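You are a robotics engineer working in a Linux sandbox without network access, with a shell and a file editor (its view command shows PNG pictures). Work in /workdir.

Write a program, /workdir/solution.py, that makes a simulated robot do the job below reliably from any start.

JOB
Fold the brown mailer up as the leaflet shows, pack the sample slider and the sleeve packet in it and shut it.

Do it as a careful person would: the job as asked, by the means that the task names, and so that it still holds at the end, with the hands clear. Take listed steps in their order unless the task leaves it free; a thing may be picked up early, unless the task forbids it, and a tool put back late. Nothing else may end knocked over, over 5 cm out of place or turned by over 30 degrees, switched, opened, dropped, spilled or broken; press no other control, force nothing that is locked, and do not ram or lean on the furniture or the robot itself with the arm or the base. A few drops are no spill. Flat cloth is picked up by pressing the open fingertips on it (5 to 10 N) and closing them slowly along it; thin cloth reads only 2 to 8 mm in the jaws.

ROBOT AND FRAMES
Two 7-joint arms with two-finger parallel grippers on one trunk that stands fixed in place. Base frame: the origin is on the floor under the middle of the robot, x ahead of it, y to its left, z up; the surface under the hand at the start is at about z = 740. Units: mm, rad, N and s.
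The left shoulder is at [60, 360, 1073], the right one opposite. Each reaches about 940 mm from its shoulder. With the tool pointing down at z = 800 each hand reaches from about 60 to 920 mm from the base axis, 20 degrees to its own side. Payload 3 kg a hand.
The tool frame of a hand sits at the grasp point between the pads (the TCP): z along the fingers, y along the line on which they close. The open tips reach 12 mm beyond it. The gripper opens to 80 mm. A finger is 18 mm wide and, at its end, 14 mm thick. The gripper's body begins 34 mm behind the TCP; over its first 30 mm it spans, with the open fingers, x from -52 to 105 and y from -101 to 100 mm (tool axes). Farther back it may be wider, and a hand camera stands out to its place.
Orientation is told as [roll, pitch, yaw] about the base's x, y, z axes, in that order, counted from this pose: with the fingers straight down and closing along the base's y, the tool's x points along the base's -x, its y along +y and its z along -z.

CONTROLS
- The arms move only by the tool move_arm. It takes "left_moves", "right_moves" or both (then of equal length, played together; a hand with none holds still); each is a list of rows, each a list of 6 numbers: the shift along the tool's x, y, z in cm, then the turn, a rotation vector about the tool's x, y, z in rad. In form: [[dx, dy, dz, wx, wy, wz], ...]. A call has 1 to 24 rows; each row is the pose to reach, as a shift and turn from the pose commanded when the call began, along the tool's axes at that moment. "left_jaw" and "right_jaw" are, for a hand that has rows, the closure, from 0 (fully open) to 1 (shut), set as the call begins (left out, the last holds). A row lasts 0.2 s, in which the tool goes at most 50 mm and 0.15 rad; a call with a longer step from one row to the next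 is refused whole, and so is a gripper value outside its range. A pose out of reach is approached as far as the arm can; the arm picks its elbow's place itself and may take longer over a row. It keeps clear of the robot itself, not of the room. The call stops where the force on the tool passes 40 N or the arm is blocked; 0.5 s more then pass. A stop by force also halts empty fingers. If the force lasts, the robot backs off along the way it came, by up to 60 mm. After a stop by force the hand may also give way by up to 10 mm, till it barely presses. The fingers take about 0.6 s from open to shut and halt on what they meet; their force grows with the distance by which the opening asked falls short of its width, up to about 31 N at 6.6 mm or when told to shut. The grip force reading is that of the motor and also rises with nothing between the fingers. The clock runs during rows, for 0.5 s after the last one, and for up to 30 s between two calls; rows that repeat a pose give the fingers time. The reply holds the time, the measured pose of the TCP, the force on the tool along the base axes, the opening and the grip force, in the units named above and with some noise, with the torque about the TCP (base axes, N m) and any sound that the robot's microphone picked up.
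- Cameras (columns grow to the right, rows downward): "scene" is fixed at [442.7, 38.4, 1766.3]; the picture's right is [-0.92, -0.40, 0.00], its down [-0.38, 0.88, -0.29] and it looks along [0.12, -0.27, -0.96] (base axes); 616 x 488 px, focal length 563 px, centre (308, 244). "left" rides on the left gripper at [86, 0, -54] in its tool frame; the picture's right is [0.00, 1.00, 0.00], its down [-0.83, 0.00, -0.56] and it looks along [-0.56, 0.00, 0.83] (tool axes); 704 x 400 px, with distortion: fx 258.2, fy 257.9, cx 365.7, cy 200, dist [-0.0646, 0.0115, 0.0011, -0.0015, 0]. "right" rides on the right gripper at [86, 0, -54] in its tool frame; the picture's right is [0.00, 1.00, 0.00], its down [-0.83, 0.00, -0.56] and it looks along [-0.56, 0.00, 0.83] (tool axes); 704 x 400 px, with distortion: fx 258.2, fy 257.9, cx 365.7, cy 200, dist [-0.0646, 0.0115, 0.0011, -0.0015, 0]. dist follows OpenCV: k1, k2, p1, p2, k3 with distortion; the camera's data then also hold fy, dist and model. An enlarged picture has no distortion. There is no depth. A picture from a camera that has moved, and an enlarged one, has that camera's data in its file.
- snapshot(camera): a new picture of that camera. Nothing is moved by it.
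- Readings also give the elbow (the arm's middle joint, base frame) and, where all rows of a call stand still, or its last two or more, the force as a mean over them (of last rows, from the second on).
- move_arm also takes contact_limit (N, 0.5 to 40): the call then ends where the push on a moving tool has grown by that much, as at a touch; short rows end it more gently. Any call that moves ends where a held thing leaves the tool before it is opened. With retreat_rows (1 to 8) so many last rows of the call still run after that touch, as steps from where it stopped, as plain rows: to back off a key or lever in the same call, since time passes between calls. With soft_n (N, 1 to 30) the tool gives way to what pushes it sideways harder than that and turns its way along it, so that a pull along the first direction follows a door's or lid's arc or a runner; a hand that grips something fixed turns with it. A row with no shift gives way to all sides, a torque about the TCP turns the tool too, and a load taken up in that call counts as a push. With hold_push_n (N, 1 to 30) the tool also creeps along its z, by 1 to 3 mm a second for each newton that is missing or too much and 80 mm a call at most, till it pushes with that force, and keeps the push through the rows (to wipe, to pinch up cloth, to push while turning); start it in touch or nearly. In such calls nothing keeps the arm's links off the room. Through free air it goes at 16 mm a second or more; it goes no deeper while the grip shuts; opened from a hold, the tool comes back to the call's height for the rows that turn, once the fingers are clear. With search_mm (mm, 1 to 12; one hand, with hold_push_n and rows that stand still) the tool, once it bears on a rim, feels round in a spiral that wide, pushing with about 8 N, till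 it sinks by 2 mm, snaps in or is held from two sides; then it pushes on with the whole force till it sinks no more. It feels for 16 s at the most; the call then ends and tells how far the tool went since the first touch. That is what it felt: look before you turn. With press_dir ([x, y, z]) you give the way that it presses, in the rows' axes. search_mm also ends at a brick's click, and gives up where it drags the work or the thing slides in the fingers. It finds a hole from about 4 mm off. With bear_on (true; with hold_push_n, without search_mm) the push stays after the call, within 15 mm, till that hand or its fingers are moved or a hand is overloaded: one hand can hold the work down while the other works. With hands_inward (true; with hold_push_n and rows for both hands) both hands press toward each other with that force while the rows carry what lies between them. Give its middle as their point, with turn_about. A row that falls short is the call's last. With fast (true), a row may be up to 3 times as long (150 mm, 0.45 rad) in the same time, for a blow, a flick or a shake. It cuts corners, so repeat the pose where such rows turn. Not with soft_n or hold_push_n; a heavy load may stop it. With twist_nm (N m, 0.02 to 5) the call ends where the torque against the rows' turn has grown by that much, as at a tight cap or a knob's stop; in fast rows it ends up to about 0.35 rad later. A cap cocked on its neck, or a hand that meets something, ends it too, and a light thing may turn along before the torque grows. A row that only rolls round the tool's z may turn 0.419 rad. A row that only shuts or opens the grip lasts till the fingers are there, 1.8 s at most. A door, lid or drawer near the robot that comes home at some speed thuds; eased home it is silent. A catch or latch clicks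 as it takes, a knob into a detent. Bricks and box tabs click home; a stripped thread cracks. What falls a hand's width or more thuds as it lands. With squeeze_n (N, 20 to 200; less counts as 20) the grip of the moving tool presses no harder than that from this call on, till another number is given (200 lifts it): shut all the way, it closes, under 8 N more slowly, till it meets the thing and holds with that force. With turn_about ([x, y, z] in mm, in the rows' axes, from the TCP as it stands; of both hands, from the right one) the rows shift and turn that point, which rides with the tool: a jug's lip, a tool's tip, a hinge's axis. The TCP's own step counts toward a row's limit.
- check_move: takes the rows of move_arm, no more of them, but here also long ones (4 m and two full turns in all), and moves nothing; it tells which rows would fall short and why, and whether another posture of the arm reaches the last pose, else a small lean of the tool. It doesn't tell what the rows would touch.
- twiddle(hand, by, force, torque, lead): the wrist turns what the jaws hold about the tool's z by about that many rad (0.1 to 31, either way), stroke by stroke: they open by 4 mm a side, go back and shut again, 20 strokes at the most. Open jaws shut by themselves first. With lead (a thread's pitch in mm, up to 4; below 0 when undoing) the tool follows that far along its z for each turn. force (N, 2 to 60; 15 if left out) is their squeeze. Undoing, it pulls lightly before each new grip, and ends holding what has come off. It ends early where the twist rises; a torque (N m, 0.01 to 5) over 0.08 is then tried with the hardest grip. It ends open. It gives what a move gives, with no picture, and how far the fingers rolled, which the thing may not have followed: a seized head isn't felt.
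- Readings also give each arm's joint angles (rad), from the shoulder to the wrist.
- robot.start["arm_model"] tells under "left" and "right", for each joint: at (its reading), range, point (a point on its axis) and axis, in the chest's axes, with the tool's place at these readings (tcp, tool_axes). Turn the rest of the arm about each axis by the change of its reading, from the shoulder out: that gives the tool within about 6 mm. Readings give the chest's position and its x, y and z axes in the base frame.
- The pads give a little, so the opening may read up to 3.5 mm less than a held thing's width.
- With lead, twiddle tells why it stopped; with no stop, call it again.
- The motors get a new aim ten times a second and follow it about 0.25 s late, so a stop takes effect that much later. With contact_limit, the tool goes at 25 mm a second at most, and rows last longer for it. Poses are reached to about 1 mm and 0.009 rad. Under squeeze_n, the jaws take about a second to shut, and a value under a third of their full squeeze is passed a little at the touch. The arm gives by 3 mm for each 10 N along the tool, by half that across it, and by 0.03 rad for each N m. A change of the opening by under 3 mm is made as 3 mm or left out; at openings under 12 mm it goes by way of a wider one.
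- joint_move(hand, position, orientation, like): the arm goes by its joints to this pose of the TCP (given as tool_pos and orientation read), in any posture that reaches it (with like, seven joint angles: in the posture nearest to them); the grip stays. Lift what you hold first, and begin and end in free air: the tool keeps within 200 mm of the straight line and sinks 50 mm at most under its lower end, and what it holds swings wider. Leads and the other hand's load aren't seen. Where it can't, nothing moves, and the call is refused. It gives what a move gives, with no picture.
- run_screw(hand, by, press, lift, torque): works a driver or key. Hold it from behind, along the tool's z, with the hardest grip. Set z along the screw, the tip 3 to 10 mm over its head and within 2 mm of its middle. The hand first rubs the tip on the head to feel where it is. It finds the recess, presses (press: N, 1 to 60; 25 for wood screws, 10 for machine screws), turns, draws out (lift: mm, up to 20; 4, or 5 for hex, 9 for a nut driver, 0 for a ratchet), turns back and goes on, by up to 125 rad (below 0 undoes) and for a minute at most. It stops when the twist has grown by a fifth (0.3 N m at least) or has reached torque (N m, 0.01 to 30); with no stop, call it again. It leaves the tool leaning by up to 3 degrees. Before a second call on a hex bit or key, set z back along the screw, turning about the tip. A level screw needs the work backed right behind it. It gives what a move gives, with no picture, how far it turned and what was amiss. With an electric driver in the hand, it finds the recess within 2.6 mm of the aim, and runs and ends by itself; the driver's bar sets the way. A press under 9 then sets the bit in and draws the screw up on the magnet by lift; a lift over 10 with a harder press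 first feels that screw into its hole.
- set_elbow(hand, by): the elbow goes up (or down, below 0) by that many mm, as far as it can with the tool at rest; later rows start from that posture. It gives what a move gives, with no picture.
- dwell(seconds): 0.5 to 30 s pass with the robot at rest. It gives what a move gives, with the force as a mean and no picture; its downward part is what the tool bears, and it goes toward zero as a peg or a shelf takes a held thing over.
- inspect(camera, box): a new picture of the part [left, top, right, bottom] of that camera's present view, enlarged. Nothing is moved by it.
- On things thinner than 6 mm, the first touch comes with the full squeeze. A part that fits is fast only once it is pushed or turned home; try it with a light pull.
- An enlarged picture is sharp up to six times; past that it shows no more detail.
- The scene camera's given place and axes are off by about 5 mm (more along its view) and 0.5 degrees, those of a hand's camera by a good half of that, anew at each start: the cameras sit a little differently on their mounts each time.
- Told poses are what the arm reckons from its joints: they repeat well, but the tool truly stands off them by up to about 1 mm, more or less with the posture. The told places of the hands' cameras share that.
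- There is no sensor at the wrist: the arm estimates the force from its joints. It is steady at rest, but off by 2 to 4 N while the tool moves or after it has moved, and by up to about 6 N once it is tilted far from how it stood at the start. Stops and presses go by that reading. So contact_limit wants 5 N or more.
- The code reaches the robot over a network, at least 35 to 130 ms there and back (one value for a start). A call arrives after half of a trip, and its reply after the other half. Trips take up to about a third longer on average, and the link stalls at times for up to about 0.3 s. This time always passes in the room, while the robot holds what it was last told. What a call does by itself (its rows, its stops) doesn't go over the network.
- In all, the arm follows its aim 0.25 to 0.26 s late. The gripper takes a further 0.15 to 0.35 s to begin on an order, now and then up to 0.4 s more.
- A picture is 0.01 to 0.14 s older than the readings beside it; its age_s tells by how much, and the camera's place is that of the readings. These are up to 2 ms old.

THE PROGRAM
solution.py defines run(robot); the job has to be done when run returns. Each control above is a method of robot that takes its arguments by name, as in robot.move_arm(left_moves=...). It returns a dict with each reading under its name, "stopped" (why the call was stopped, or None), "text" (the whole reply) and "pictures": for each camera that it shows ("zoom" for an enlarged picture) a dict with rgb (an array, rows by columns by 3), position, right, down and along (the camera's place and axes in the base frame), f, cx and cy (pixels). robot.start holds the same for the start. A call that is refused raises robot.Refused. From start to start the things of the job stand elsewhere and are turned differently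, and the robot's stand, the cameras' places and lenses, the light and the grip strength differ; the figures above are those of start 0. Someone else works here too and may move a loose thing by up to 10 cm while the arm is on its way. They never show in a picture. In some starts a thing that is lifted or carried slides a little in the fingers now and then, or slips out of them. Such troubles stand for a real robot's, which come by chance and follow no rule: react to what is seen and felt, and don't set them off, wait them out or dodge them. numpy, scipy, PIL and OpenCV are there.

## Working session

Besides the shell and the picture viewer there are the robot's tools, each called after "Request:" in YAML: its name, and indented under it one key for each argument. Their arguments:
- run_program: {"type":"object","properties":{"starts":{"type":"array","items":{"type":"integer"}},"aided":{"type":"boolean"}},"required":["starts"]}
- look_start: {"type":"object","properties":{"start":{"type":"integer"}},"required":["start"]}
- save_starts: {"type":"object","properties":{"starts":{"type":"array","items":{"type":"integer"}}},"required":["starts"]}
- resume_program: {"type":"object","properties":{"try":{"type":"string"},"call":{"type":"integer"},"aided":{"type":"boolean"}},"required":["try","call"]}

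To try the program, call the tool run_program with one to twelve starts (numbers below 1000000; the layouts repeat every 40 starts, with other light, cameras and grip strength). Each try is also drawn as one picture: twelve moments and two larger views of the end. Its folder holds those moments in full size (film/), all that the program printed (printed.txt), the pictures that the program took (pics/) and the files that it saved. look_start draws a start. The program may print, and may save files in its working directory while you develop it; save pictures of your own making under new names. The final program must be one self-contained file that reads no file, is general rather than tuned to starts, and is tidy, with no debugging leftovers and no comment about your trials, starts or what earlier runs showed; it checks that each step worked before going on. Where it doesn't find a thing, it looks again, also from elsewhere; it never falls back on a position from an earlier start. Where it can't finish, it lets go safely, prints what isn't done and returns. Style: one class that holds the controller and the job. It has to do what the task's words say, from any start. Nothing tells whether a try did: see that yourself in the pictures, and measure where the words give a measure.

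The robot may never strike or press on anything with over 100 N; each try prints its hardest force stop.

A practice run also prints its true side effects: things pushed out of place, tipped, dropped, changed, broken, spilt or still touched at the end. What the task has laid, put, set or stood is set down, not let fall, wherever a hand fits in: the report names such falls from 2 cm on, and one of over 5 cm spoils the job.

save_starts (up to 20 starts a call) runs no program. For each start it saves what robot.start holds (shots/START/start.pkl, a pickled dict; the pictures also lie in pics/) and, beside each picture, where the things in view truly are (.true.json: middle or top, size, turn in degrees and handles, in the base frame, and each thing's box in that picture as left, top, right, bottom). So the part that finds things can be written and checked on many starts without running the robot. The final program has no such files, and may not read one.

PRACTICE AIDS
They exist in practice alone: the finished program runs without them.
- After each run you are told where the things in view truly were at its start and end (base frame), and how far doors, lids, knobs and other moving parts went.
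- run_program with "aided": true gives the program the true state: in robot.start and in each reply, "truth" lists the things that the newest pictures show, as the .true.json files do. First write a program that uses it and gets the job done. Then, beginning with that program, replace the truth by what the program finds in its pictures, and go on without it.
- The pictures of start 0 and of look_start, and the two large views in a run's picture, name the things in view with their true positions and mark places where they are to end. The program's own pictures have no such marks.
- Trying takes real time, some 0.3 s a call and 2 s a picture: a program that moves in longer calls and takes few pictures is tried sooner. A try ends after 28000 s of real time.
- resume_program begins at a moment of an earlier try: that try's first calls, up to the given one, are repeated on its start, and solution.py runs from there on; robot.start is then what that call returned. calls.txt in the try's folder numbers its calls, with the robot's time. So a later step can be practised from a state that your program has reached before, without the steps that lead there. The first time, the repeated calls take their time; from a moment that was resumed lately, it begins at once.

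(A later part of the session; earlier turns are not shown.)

```bash
cd /workdir; ls dev; wc -l dev/head.py dev/ctl.py dev/see.py dev/job.py dev/harness.py; cat dev/b.sh; cat dev/head.py
```

```text
arm.py
b.sh
ctl.py
e1.py
e10.py
e11.py
e12.py
e13.py
e14.py
e15.py
e16.py
e17.py
e18.py
e19.py
e2.py
e3.py
e4.py
e5.py
e6.py
e7.py
e8.py
e9.py
harness.py
head.py
job.py
last.sh
lib.py
links.py
mk.sh
rect.py
rep.py
rows.py
see.py
st.py
t.sh
tres.py
tsee.py
  115 dev/head.py
  131 dev/ctl.py
  218 dev/see.py
  510 dev/job.py
   55 dev/harness.py
 1029 total
#!/bin/bash
# b.sh final | b.sh [UNTIL] [run_dir step]
cd /workdir/dev
cat head.py ctl.py see.py job.py > ../solution.py
[ "$1" = final ] && exit
python - "$@" <<'P'
import sys,glob
a=sys.argv[1:]+['']*3;R=None
if a[1]:
    f=sorted(glob.glob(f'/workdir/runs/{a[1]}*/state_{a[2]}_*.txt'))[-1];R=(a[2],int(f[:-4].split('_')[-1]),open(f).read());print(f.split('/')[3],'call',R[1])
open('/workdir/solution.py','a').write(open('harness.py').read()+f'\nRESUME={R!r}\nUNTIL={a[0]!r}\n')
P
python -c "exec(open('/workdir/solution.py').read())"
"""Fold the brown mailer, pack the slider and the sleeve packet in it and shut it.

Lengths are in mm and angles in degrees. The box frame has its origin on the table under the middle
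of the mailer's floor, y toward the lid and z up. Folding motions are written in that frame for the
right hand; the left hand plays their mirror image.
"""
import cv2
import numpy as np
from scipy import ndimage
from scipy.spatial.transform import Rotation

RIGHT, LEFT = 1, -1
HAND = {RIGHT: "right", LEFT: "left"}
TABLE = 740.0
CARD = 3.0
TIP = np.array([8.9, 13.0, 12.3])  # half width, thickness and reach of a fingertip
CAMERA = np.array([86.0, 0.0, -54.0])
INWARD, FORWARD, OUTWARD = 0, 90, 180  # yaws of a hand in the box frame, named for where its camera stands
STIFFNESS = 2.8  # N for each mm that the arm gives

# Postures to ask of joint_move
ELBOW_UP = [0.35, -0.1, 0.1, 2.5, 0.2, 0.8, -0.7]
WRIST_ROLLED = [0.5, 0.6, 0.0, 2.5, -1.5, 0.9, 0.7]
ELBOW_OUT = [-1.2, 0.6, 1.3, 2.5, 0.8, 1.0, 0.7]

LOOSE = dict(x=20, y=20, yaw=10)  # spread of a pose that the pictures alone decide
ITEMS = {"slider": LEFT, "packet": RIGHT}  # the half of the box that each goes into


def vec(*values):
    return np.array(values, float)


def cos_sin(angle):
    return np.cos(np.radians(angle)), np.sin(np.radians(angle))


def wrap(angle, period=360):
    return (angle + period / 2) % period - period / 2


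def rot(axis, angle):
    return Rotation.from_euler(axis, angle, degrees=True).as_matrix()


def facing(yaw, lean=0, pitch=0):
    """Fingers down and turned by yaw; then the wrist leans toward +x by lean and toward -y by pitch."""
    return rot("x", pitch) @ rot("y", lean) @ rot("z", yaw) @ np.diag([-1.0, 1.0, -1.0])


def reaching(point, axes, offset):
    """The pose that brings a place on the hand (offset, in tool axes) to a point."""
    return vec(*point) - axes @ vec(*offset), axes


def shifted(pose, *shift):
    return pose[0] + vec(*shift), pose[1]


def turned(pose, axis, angle, pivot):
    turn = rot(axis, angle)
    return vec(*pivot) + turn @ (pose[0] - vec(*pivot)), turn @ pose[1]


def mirrored(s, pose):
    flip = np.diag([s, 1.0, 1.0])
    return flip @ pose[0], flip @ pose[1] @ np.diag([1.0, s, 1.0])


def rectangle(x0, x1, y0, y1):
    return [(x0, y0), (x1, y0), (x1, y1), (x0, y1)]


def mailer_panels():
    """name: (parent, point on the crease, direction of the crease, outline in the flat blank)"""
    def both(half):
        return half + [(-x, y) for x, y in reversed(half)]

    ear = [(90, 57.2), (139.7, 57.2), (139.7, 99), (115, 113.4), (90, 115)]
    wing = [(82, 119), (92, 121.5), (101, 125.5), (110, 132), (120, 141.5), (136, 164), (136, 195.3), (82, 215.3)]
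    inner = [(163.1, 51), (224, 48.4), (224, 39), (226.4, 38), (226.4, 19), (224, 18)]
    panels = {
        "floor": (None, None, None, rectangle(-93.3, 93.3, -54, 54)),
        "front": ("floor", (0, -54), (-1, 0), both([(90, -54), (90, -117), (10.5, -117), (8, -110), (3, -106.8)])),
        "back": ("floor", (0, 54), (1, 0), rectangle(-90, 90, 54, 117)),
        "lid": ("back", (0, 117), (1, 0), rectangle(-82.3, 82.3, 117, 221.5)),
        "tuck": ("lid", (0, 221.5), (1, 0),
                 both([(77.2, 221.5), (77.2, 258), (75, 266), (70, 272.5), (63, 277), (56, 278.6)])),
    }
    for s, side in HAND.items():
        for name, parent, crease, outline in (
                ("front ear", "front", 90, [(x, -y) for x, y in ear]),
                ("back ear", "back", 90, ear),
                ("wing", "lid", 82, wing),
                ("outer", "floor", 93.3, rectangle(93.3, 156.3, -55.5, 55.5)),
                ("top", side + " outer", 156.3, rectangle(156.3, 163.1, -51, 51)),
                ("inner", side + " top", 163.1, inner + [(x, -y) for x, y in reversed(inner)])):
            panels[f"{side} {name}"] = (parent, (s * crease, 0), (0, -s), [(s * x, y) for x, y in outline])
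    return panels


def slab(length, width):
    return {"body": (None, None, None, rectangle(-length / 2, length / 2, -width / 2, width / 2))}


# What is matched in the pictures: panels, their thickness and the height of their middle.
LOOKS = {
    "mailer": (mailer_panels(), CARD, CARD / 2),
    "slider": (slab(90, 44), 18.0, 9.0),
    "packet": (slab(70, 44), 0.0, 19.0),
}


class Setback(Exception):
    """A step did not come out as it should."""
```

```bash
cd /workdir; cat dev/ctl.py
```

```text
class Packer:
    def __init__(self, robot):
        self.robot = robot
        self.readings = robot.start
        self.aim = {s: self.pose(s) for s in HAND}
        self.mount = {s: np.zeros(6) for s in HAND}
        self.balance = {}
        self.edge = None
        self.things = {}
        self.holder = None
        self.clicks = 0

    # Moving

    def keep(self, reply):
        if "left_tool_pos" in reply:
            self.readings = reply
        self.clicks += sum(line.count("click") for line in reply["text"].splitlines() if line.startswith("heard"))
        return reply

    def pose(self, s):
        turn = Rotation.from_euler("xyz", self.readings[HAND[s] + "_orientation"]).as_matrix()
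        return vec(*self.readings[HAND[s] + "_tool_pos"]), turn @ facing(0)

    def gap(self, s):
        return self.readings[HAND[s] + "_finger_gap"]

    def wait(self, seconds):
        self.keep(self.robot.dwell(seconds=seconds))

    def rows(self, paths, step, turn):
        """Cut the paths of one or both hands into rows of at most step and turn."""
        rows = {s: [self.aim[s]] for s in paths}
        for goals in zip(*paths.values()):
            legs = {s: (rows[s][-1], goal[0] - rows[s][-1][0],
                        Rotation.from_matrix(rows[s][-1][1].T @ goal[1]).as_rotvec()) for s, goal in zip(paths, goals)}
            count = int(max(max(np.linalg.norm(shift) / step, np.degrees(np.linalg.norm(spin)) / turn)
                            for _, shift, spin in legs.values()) - 1e-6) + 1
            for s, ((place, axes), shift, spin) in legs.items():
                rows[s] += [(place + shift * t, axes @ Rotation.from_rotvec(spin * t).as_matrix())
                            for t in np.arange(1, count + 1) / count]
        return {s: rows[s][1:] for s in paths}

    def play(self, paths, opening=None, step=40, turn=7.4, hold=0, may_stop=False, **options):
        """Move hands through lists of base-frame poses. Returns whether they came to the end."""
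        rows = {s: path + path[-1:] * hold for s, path in self.rows(paths, step, turn).items()}
        for first in range(0, len(next(iter(rows.values()))), 24):
            call = dict(options)
            for s in rows:
                place, axes = self.aim[s]
                call[HAND[s] + "_moves"] = [
                    [*((p - place) @ axes / 10).tolist(), *Rotation.from_matrix(axes.T @ r).as_rotvec().tolist()]
                    for p, r in rows[s][first:first + 24]]
                if opening is not None and first == 0:
                    call[HAND[s] + "_jaw"] = 1 - opening / 80
            reply = self.keep(self.robot.move_arm(**call))
            if reply["stopped"] or "short by" in reply["text"]:
                self.aim.update({s: self.pose(s) for s in (HAND if reply["stopped"] else rows)})
                if may_stop:
                    return False
                raise Setback(reply["stopped"] or "a pose is out of reach")
            self.aim.update({s: rows[s][first:first + 24][-1] for s in rows})
        return True

    def swing_arm(self, s, pose, posture=ELBOW_UP):
        orientation = Rotation.from_matrix(pose[1] @ facing(0)).as_euler("xyz")
        reply = self.keep(self.robot.joint_move(hand=HAND[s], position=pose[0].tolist(),
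                                                orientation=orientation.tolist(), like=posture))
        self.aim[s] = self.pose(s) if reply["stopped"] else pose
        if reply["stopped"]:
            raise Setback(reply["stopped"])

    def jaws(self, s, opening, hold=0):
        self.play({s: [self.aim[s]]}, opening, hold=hold)

    @property
    def box(self):
        return self.things["mailer"]

    def frame(self):
        return vec(self.box["x"], self.box["y"], TABLE), rot("z", self.box["yaw"])

    def to_base(self, s, pose):
        (origin, axes), (place, turn) = self.frame(), mirrored(s, pose)
        return origin + axes @ place, axes @ turn

    def to_box(self, s, pose):
        origin, axes = self.frame()
        return mirrored(s, ((pose[0] - origin) @ axes, axes.T @ pose[1]))

    def here(self, s):
        return self.to_box(s, self.aim[s])

    def stroke(self, s, poses, opening=None, **how):
        """Move one hand through box-frame poses."""
        return self.play({s: [self.to_base(s, pose) for pose in poses]}, opening, **how)

    def withdraw(self, s):
        """Go up and out to the hand's own side, where the arm is free to change its posture."""
        place, axes = self.aim[s]
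        station = vec(max(self.box["x"], 430), self.box["y"] - 290 * s, TABLE + 220)
        if np.linalg.norm(place - station) > 1:
            self.play({s: [(vec(*place[:2], max(place[2], TABLE + 110)), axes), (station, axes)]})
        return station

    def approach(self, s, pose, posture=ELBOW_UP):
        """Come to a box-frame pose from above, in a fresh posture."""
        self.swing_arm(s, (self.withdraw(s), self.to_base(s, pose)[1]), posture)
        self.stroke(s, [shifted(pose, 0, 0, max(110 - pose[0][2], 0)), pose])

    def press(self, s, point, axes, force, opening):
        """Bear down on flat card with the lower fingertip."""
        pose = vec(*point, CARD + np.abs(axes[2]) @ (TIP + [0, opening / 2, 0])), axes
        self.stroke(s, [shifted(pose, 0, 0, 12)])
        self.stroke(s, [shifted(pose, 0, 0, 3)], step=5)
        self.stroke(s, [shifted(pose, 0, 0, -force / STIFFNESS)], step=1.2)

    def bear(self, s, force=10):
        """Raise or lower a hand that holds the box until it presses it on the table with this force."""
        for _ in range(5):
            missing = force - (self.pose(s)[0] - self.aim[s][0])[2] * STIFFNESS
            if abs(missing) < 2.5:
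                return
            self.play({s: [shifted(self.aim[s], 0, 0, -min(missing / STIFFNESS, 4))]}, step=1.3)

    def pinch(self, s, what):
        self.jaws(s, 0, hold=5)
        if not 1.5 < self.gap(s) < 5:
            raise Setback(f"the fingers missed the {what}")
```

```bash
cd /workdir; cat dev/see.py
```

```text
    # Seeing

    def view(self, s):
        """A new picture from one hand's camera."""
        picture = self.keep(self.robot.snapshot(camera=HAND[s]))["pictures"][HAND[s]]
        return dict(picture, hand=s, axes=np.column_stack([picture[k] for k in ("right", "down", "along")]))

    def camera(self, view, mount=None):
        """Place and axes of a view's camera, corrected for how it sits on its mount."""
        mount = self.mount[view["hand"]] if mount is None else mount
        return (view["position"] + view["axes"] @ mount[:3],
                view["axes"] @ Rotation.from_rotvec(np.radians(mount[3:])).as_matrix())

    def project(self, view, points, mount=None):
        place, axes = self.camera(view, mount)
        local = (points - place) @ axes
        x, y = np.moveaxis(np.clip(local[..., :2] / np.maximum(local[..., 2:], 1), -2, 2), -1, 0)
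        k1, k2, p1, p2, k3 = view["dist"]
        r2 = x * x + y * y
        gain = 1 + r2 * (k1 + r2 * (k2 + r2 * k3))
        return np.stack([view["cx"] + view["f"] * (x * gain + 2 * p1 * x * y + p2 * (r2 + 2 * x * x)),
                         view["cy"] + view["fy"] * (y * gain + p1 * (r2 + 2 * y * y) + 2 * p2 * x * y)], -1) - 0.5

    @staticmethod
    def sample(image, pixels, outside=0.0):
        pixels = pixels.astype(np.float32)
        return cv2.remap(image, pixels[..., 0], pixels[..., 1], cv2.INTER_LINEAR, borderValue=[outside] * 3)

    def from_above(self, view, image, xs, ys, height=0.0):
        """The image laid out on a level grid of base x (rows) and y (columns)."""
        grid = np.stack(np.meshgrid(xs, ys, [TABLE + height], indexing="ij"), -1)[:, :, 0]
        return self.sample(image, self.project(view, grid))

    def colour(self, view, thing):
        """How strongly each pixel shows the colour of a thing; the table gives 0 in light and shade."""
        if thing not in view:
            r, g, b = np.moveaxis(view["rgb"].astype(np.float32) * self.balance[view["hand"]], -1, 0)
            if thing == "mailer":
                strength = r - b
            elif thing == "slider":
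                strength = b - np.maximum(r, g)
            else:
                scale = view["f"] / (view["position"][2] - TABLE)
                around = ndimage.percentile_filter(g[4::8, 4::8], 60, int(22 * scale) + 1)
                white = np.minimum(g, 1.25 * np.minimum(r, b)) - 1.1 * cv2.resize(around, g.shape[::-1])
                strength = np.maximum(white, 0) + 2 * np.maximum(g - np.maximum(r, b) - 3, 0)
                strength = ndimage.grey_closing(strength, int(7 * scale) | 1)
            view[thing] = np.maximum(strength, 0).astype(np.float32)
        return view[thing]

    def presence(self, view, thing):
        """Near 1 on a thing and near 0 elsewhere."""
        level = view["rgb"].astype(np.float32) @ self.balance[view["hand"]] + 90
        return np.clip(cv2.GaussianBlur(self.colour(view, thing) / level, (0, 0), 0.8) * 12 - 0.5, 0, 1)

    @staticmethod
    def placed(thing, state):
        """Rotation and shift that take each panel from its flat outline to the base frame."""
        panels, _, height = LOOKS[thing]
        frames = {}
        for name, (parent, point, direction, _) in panels.items():
            if parent is None:
                frames[name] = rot("z", state["yaw"]), vec(state["x"], state["y"], TABLE + height)
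                continue
            turn = Rotation.from_rotvec(vec(*direction, 0) * np.radians(state.get(name, 0))).as_matrix()
            axes, shift = frames[parent]
            frames[name] = axes @ turn, shift + axes @ (vec(*point, 0) - turn @ vec(*point, 0))
        return np.array([f[0] for f in frames.values()]), np.array([f[1] for f in frames.values()])

    def outline(self, view, thing, state):
        """Points on the thing's silhouette: their panel, place on it, place in the room, pixel,
        outward direction in the picture and the width in pixels of the cut edge that shows there."""
        panels, thickness, _ = LOOKS[thing]
        eye = self.camera(view)[0]
        mask = np.zeros((2 * view["rgb"].shape[0], 2 * view["rgb"].shape[1]), np.float32)
        parts = []
        for index, (panel, axes, shift) in enumerate(zip(panels.values(), *self.placed(thing, state))):
            corners = np.c_[panel[3], np.zeros(len(panel[3]))]
            sides = np.roll(corners, -1, 0) - corners
            lengths = np.linalg.norm(sides, axis=1)
            counts = np.maximum(lengths / 3, 1).astype(int)
            points = np.vstack([c + np.outer((np.arange(n) + 0.5) / n, d) for c, d, n in zip(corners, sides, counts)])
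            along = np.repeat(sides / lengths[:, None], counts, 0)
            outward = np.cross(along, [0, 0, np.sign(np.cross(corners, sides).sum())])
            ring = np.insert(points, np.cumsum(counts) - counts, corners, 0)
            for depth in np.linspace(-0.5, 0.5, 5) * thickness:
                pixels = self.project(view, (ring + [0, 0, depth]) @ axes.T + shift)
                cv2.fillPoly(mask, [np.round(pixels * 16).astype(np.int32)], 1, shift=3)
            to_eye = (eye - shift) @ axes - points
            cut = (outward * to_eye).sum(1) > 0
            points[:, 2] = np.sign(to_eye[:, 2]) * thickness / 2 * ~cut
            world = points @ axes.T + shift
            pixel = self.project(view, world)
            normal = (self.project(view, world + along @ axes.T) - pixel) @ [[0, 1], [-1, 0]]
            normal /= np.linalg.norm(normal, axis=1, keepdims=True) + 1e-9
            normal *= np.sign(((self.project(view, world + outward @ axes.T) - pixel) * normal).sum(1))[:, None]
            width = cut * np.abs(((self.project(view, world + axes[:, 2] * thickness) - pixel) * normal).sum(1))
            parts.append((np.full(len(points), index), points, world, pixel, normal, width))
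        index, points, world, pixel, normal, width = map(np.concatenate, zip(*parts))
        offsets = (width[:, None] / 2 + [2, 4, 1]) * [1, 1, -1]
        covered = self.sample(mask, 2 * (pixel[:, None] + normal[:, None] * offsets[..., None]), 0.5)
        keep = (covered[:, :2].max(1) < 0.1) & (covered[:, 2] > 0.9)
        return index[keep], points[keep], world[keep], pixel[keep], normal[keep], width[keep]

    def edges(self, view, thing, state, reach):
        """Pair silhouette points with the places within reach (pixels) where the thing's colour ends."""
        index, points, _, pixel, normal, width = self.outline(view, thing, state)
        if not len(index):
            return index, points, pixel, normal, width, 0
        steps = np.arange(-reach - 2.5, reach + 2.6, 0.5)
        profile = self.sample(cv2.GaussianBlur(self.colour(view, thing), (0, 0), 0.6),
                              pixel[:, None] + normal[:, None] * steps[:, None], np.nan)
        slope = profile[:, :-2] - profile[:, 2:]
        before, here, after = slope[:, 3:-5], slope[:, 4:-4], slope[:, 5:-3]
        inside, beyond = profile[:, :-10], profile[:, 10:]
        valid = (here >= before) & (here > after) & (inside - beyond > 12) & (beyond < 0.5 * inside)
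        score = np.where(valid, here * (1 - beyond / (inside + 1)) ** 2, 0)
        found = np.flatnonzero(score.max(1) > 0)
        best = found, score.argmax(1)[found]
        offset = steps[5:-5][best[1]] + 0.25 * (before - after)[best] / (before - 2 * here + after)[best]
        return (index[found], points[found], pixel[found] + normal[found] * offset[:, None], normal[found],
                width[found], len(index))

    def fit(self, views, thing, guess, spread, calibrate=False, reaches=(10, 6, 4, 3)):
        """Adjust the entries of a state that are named in spread (and the camera mounts, if asked) until
        the silhouettes lie on the pictures' edges. Returns the state and the share of points that agree."""
        names = list(spread)
        hands = sorted({view["hand"] for view in views}) if calibrate else []
        prior = np.r_[[guess.get(name, 0) for name in names], np.zeros(6 * len(hands))]
        sigma = np.r_[list(spread.values()), [3, 3, 5, 0.3, 0.3, 0.3] * len(hands)]
        values = np.concatenate([prior[:len(names)]] + [self.mount[s] for s in hands])

        def unpack(values):
            return dict(guess, **dict(zip(names, values))), dict(zip(hands, values[len(names):].reshape(-1, 6)))

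        def residuals(values):
            state, mounts = unpack(values)
            axes, shifts = self.placed(thing, state)
            misses = []
            for view, (index, points, pixel, normal, _, _) in zip(views, pairs):
                world = np.einsum("nij,nj->ni", axes[index], points) + shifts[index]
                misses.append(((self.project(view, world, mounts.get(view["hand"])) - pixel) * normal).sum(1))
            return np.concatenate(misses)

        for reach in reaches:
            pairs = [self.edges(view, thing, unpack(values)[0], reach) for view in views]
            noise = np.hypot(reach / 6, np.concatenate([pair[4] for pair in pairs]) / 2)
            for _ in range(5):
                miss = residuals(values)
                slopes = np.column_stack([(residuals(values + d) - miss) * 100 for d in np.eye(len(values)) / 100])
                weighted = slopes.T * (0.02 if calibrate else 0.2) / (noise ** 2 + miss ** 2)
                values = values - np.linalg.solve(weighted @ slopes + np.diag(sigma ** -2.0),
                                                  weighted @ miss + (values - prior) / sigma ** 2)
            self.mount.update(unpack(values)[1])
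        agree = np.sum(np.abs(residuals(values)) < 3 * noise)
        return unpack(values)[0], agree / max(sum(pair[5] for pair in pairs), 20)

    def search(self, view, thing, guess, span, turn, band):
        """The state within span and turn of the guess that has the most of the thing's colour a band's
        width inside its silhouette and the least outside."""
        _, _, world, pixel, normal, _ = self.outline(view, thing, guess)
        if not len(world):
            return guess
        place, axes = self.camera(view)
        chosen = slice(None, None, len(world) // 120 + 1)
        middle = vec(guess["x"], guess["y"], 0)
        rays = (world - place)[chosen]
        across = normal[chosen] @ axes[:, :2].T
        across -= rays * ((across * rays).sum(1) / (rays * rays).sum(1))[:, None]
        across *= band / np.linalg.norm(across, axis=1, keepdims=True)
        if np.ptp(world[:, 2]) < 20:
            across -= rays * across[:, 2:] / rays[:, 2:]
        points = np.r_[world[chosen] - across, world[chosen] + across] - middle
        steps = np.arange(-span, span + 1e-3, 0.7 * band)
        shifts = np.stack(np.meshgrid(steps, steps, [0]), -1).reshape(-1, 3) + middle
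        image = self.presence(view, thing)
        best = -np.inf, guess
        for yaw in np.arange(-turn, turn + 1e-3, 50 * band / np.linalg.norm(points[:, :2], axis=1).max()):
            seen = self.sample(image, self.project(view, points @ rot("z", yaw).T + shifts[:, None]))
            scores = seen @ np.repeat([1, -1], len(rays))
            if scores.max() > best[0]:
                x, y, _ = shifts[scores.argmax()]
                best = scores.max(), dict(guess, x=x, y=y, yaw=wrap(guess["yaw"] + yaw))
        return best[1]

    def spot(self, view, thing):
        """Look all over the table for a thing that lies flat; None if it does not show."""
        xs, ys = np.arange(self.edge - 150, self.edge + 440, 2.0), np.arange(-750, 750, 2.0)
        image = self.from_above(view, self.presence(view, thing), xs, ys, LOOKS[thing][2])
        _, _, stats, middles = cv2.connectedComponentsWithStats((image > 0.3).astype(np.uint8))
        area, span, turn, band = (1e5, 90, 180, 18) if thing == "mailer" else (3800, 20, 90, 7)
        misfit = np.abs(np.log(4 * stats[1:, cv2.CC_STAT_AREA] / area))
        for blob in np.argsort(misfit)[:min(6, np.sum(misfit < 1.5))] + 1:
            guess = dict(x=xs[int(middles[blob, 1])], y=ys[int(middles[blob, 0])], yaw=0.0)
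            state, share = self.fit([view], thing, self.search(view, thing, guess, span, turn, band), LOOSE)
            if share > 0.6 and (thing != "packet" or self.striped(view, state)):
                return state
        return None

    def striped(self, view, state):
        """Whether one long edge of a would-be packet is green and the other white."""
        axes, shift = (frames[0] for frames in self.placed("packet", state))
        grid = np.stack(np.meshgrid(np.arange(-30, 31, 3), [-17.5, 17.5], [0]), -1)[:, :, 0]
        rgb = self.sample(view["rgb"], self.project(view, grid @ axes.T + shift)) * self.balance[view["hand"]]
        return np.ptp(np.median((rgb[..., 1] - rgb[..., 0]) / (rgb[..., 1] + 20), 1)) > 0.07

    def read_table(self, views):
        """Find the table's front edge and take each camera's white balance from the grey top."""
        xs, ys = np.arange(240, 600, 1.0), np.arange(-420, 421, 6.0)
        rises = []
        for view in views:
            grey = self.from_above(view, view["rgb"].astype(np.float32).mean(2), xs, ys)
            rises.append(grey[6:] - grey[:-6])
        self.edge = xs[3 + np.median(np.hstack(rises), 1).argmax()]
        for view in views:
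            top = self.from_above(view, view["rgb"], np.arange(15, 400, 6.0) + self.edge, ys).reshape(-1, 3) + 1.0
            self.balance[view["hand"]] = np.median(top[:, 1:2] / top, 0).astype(np.float32)
```

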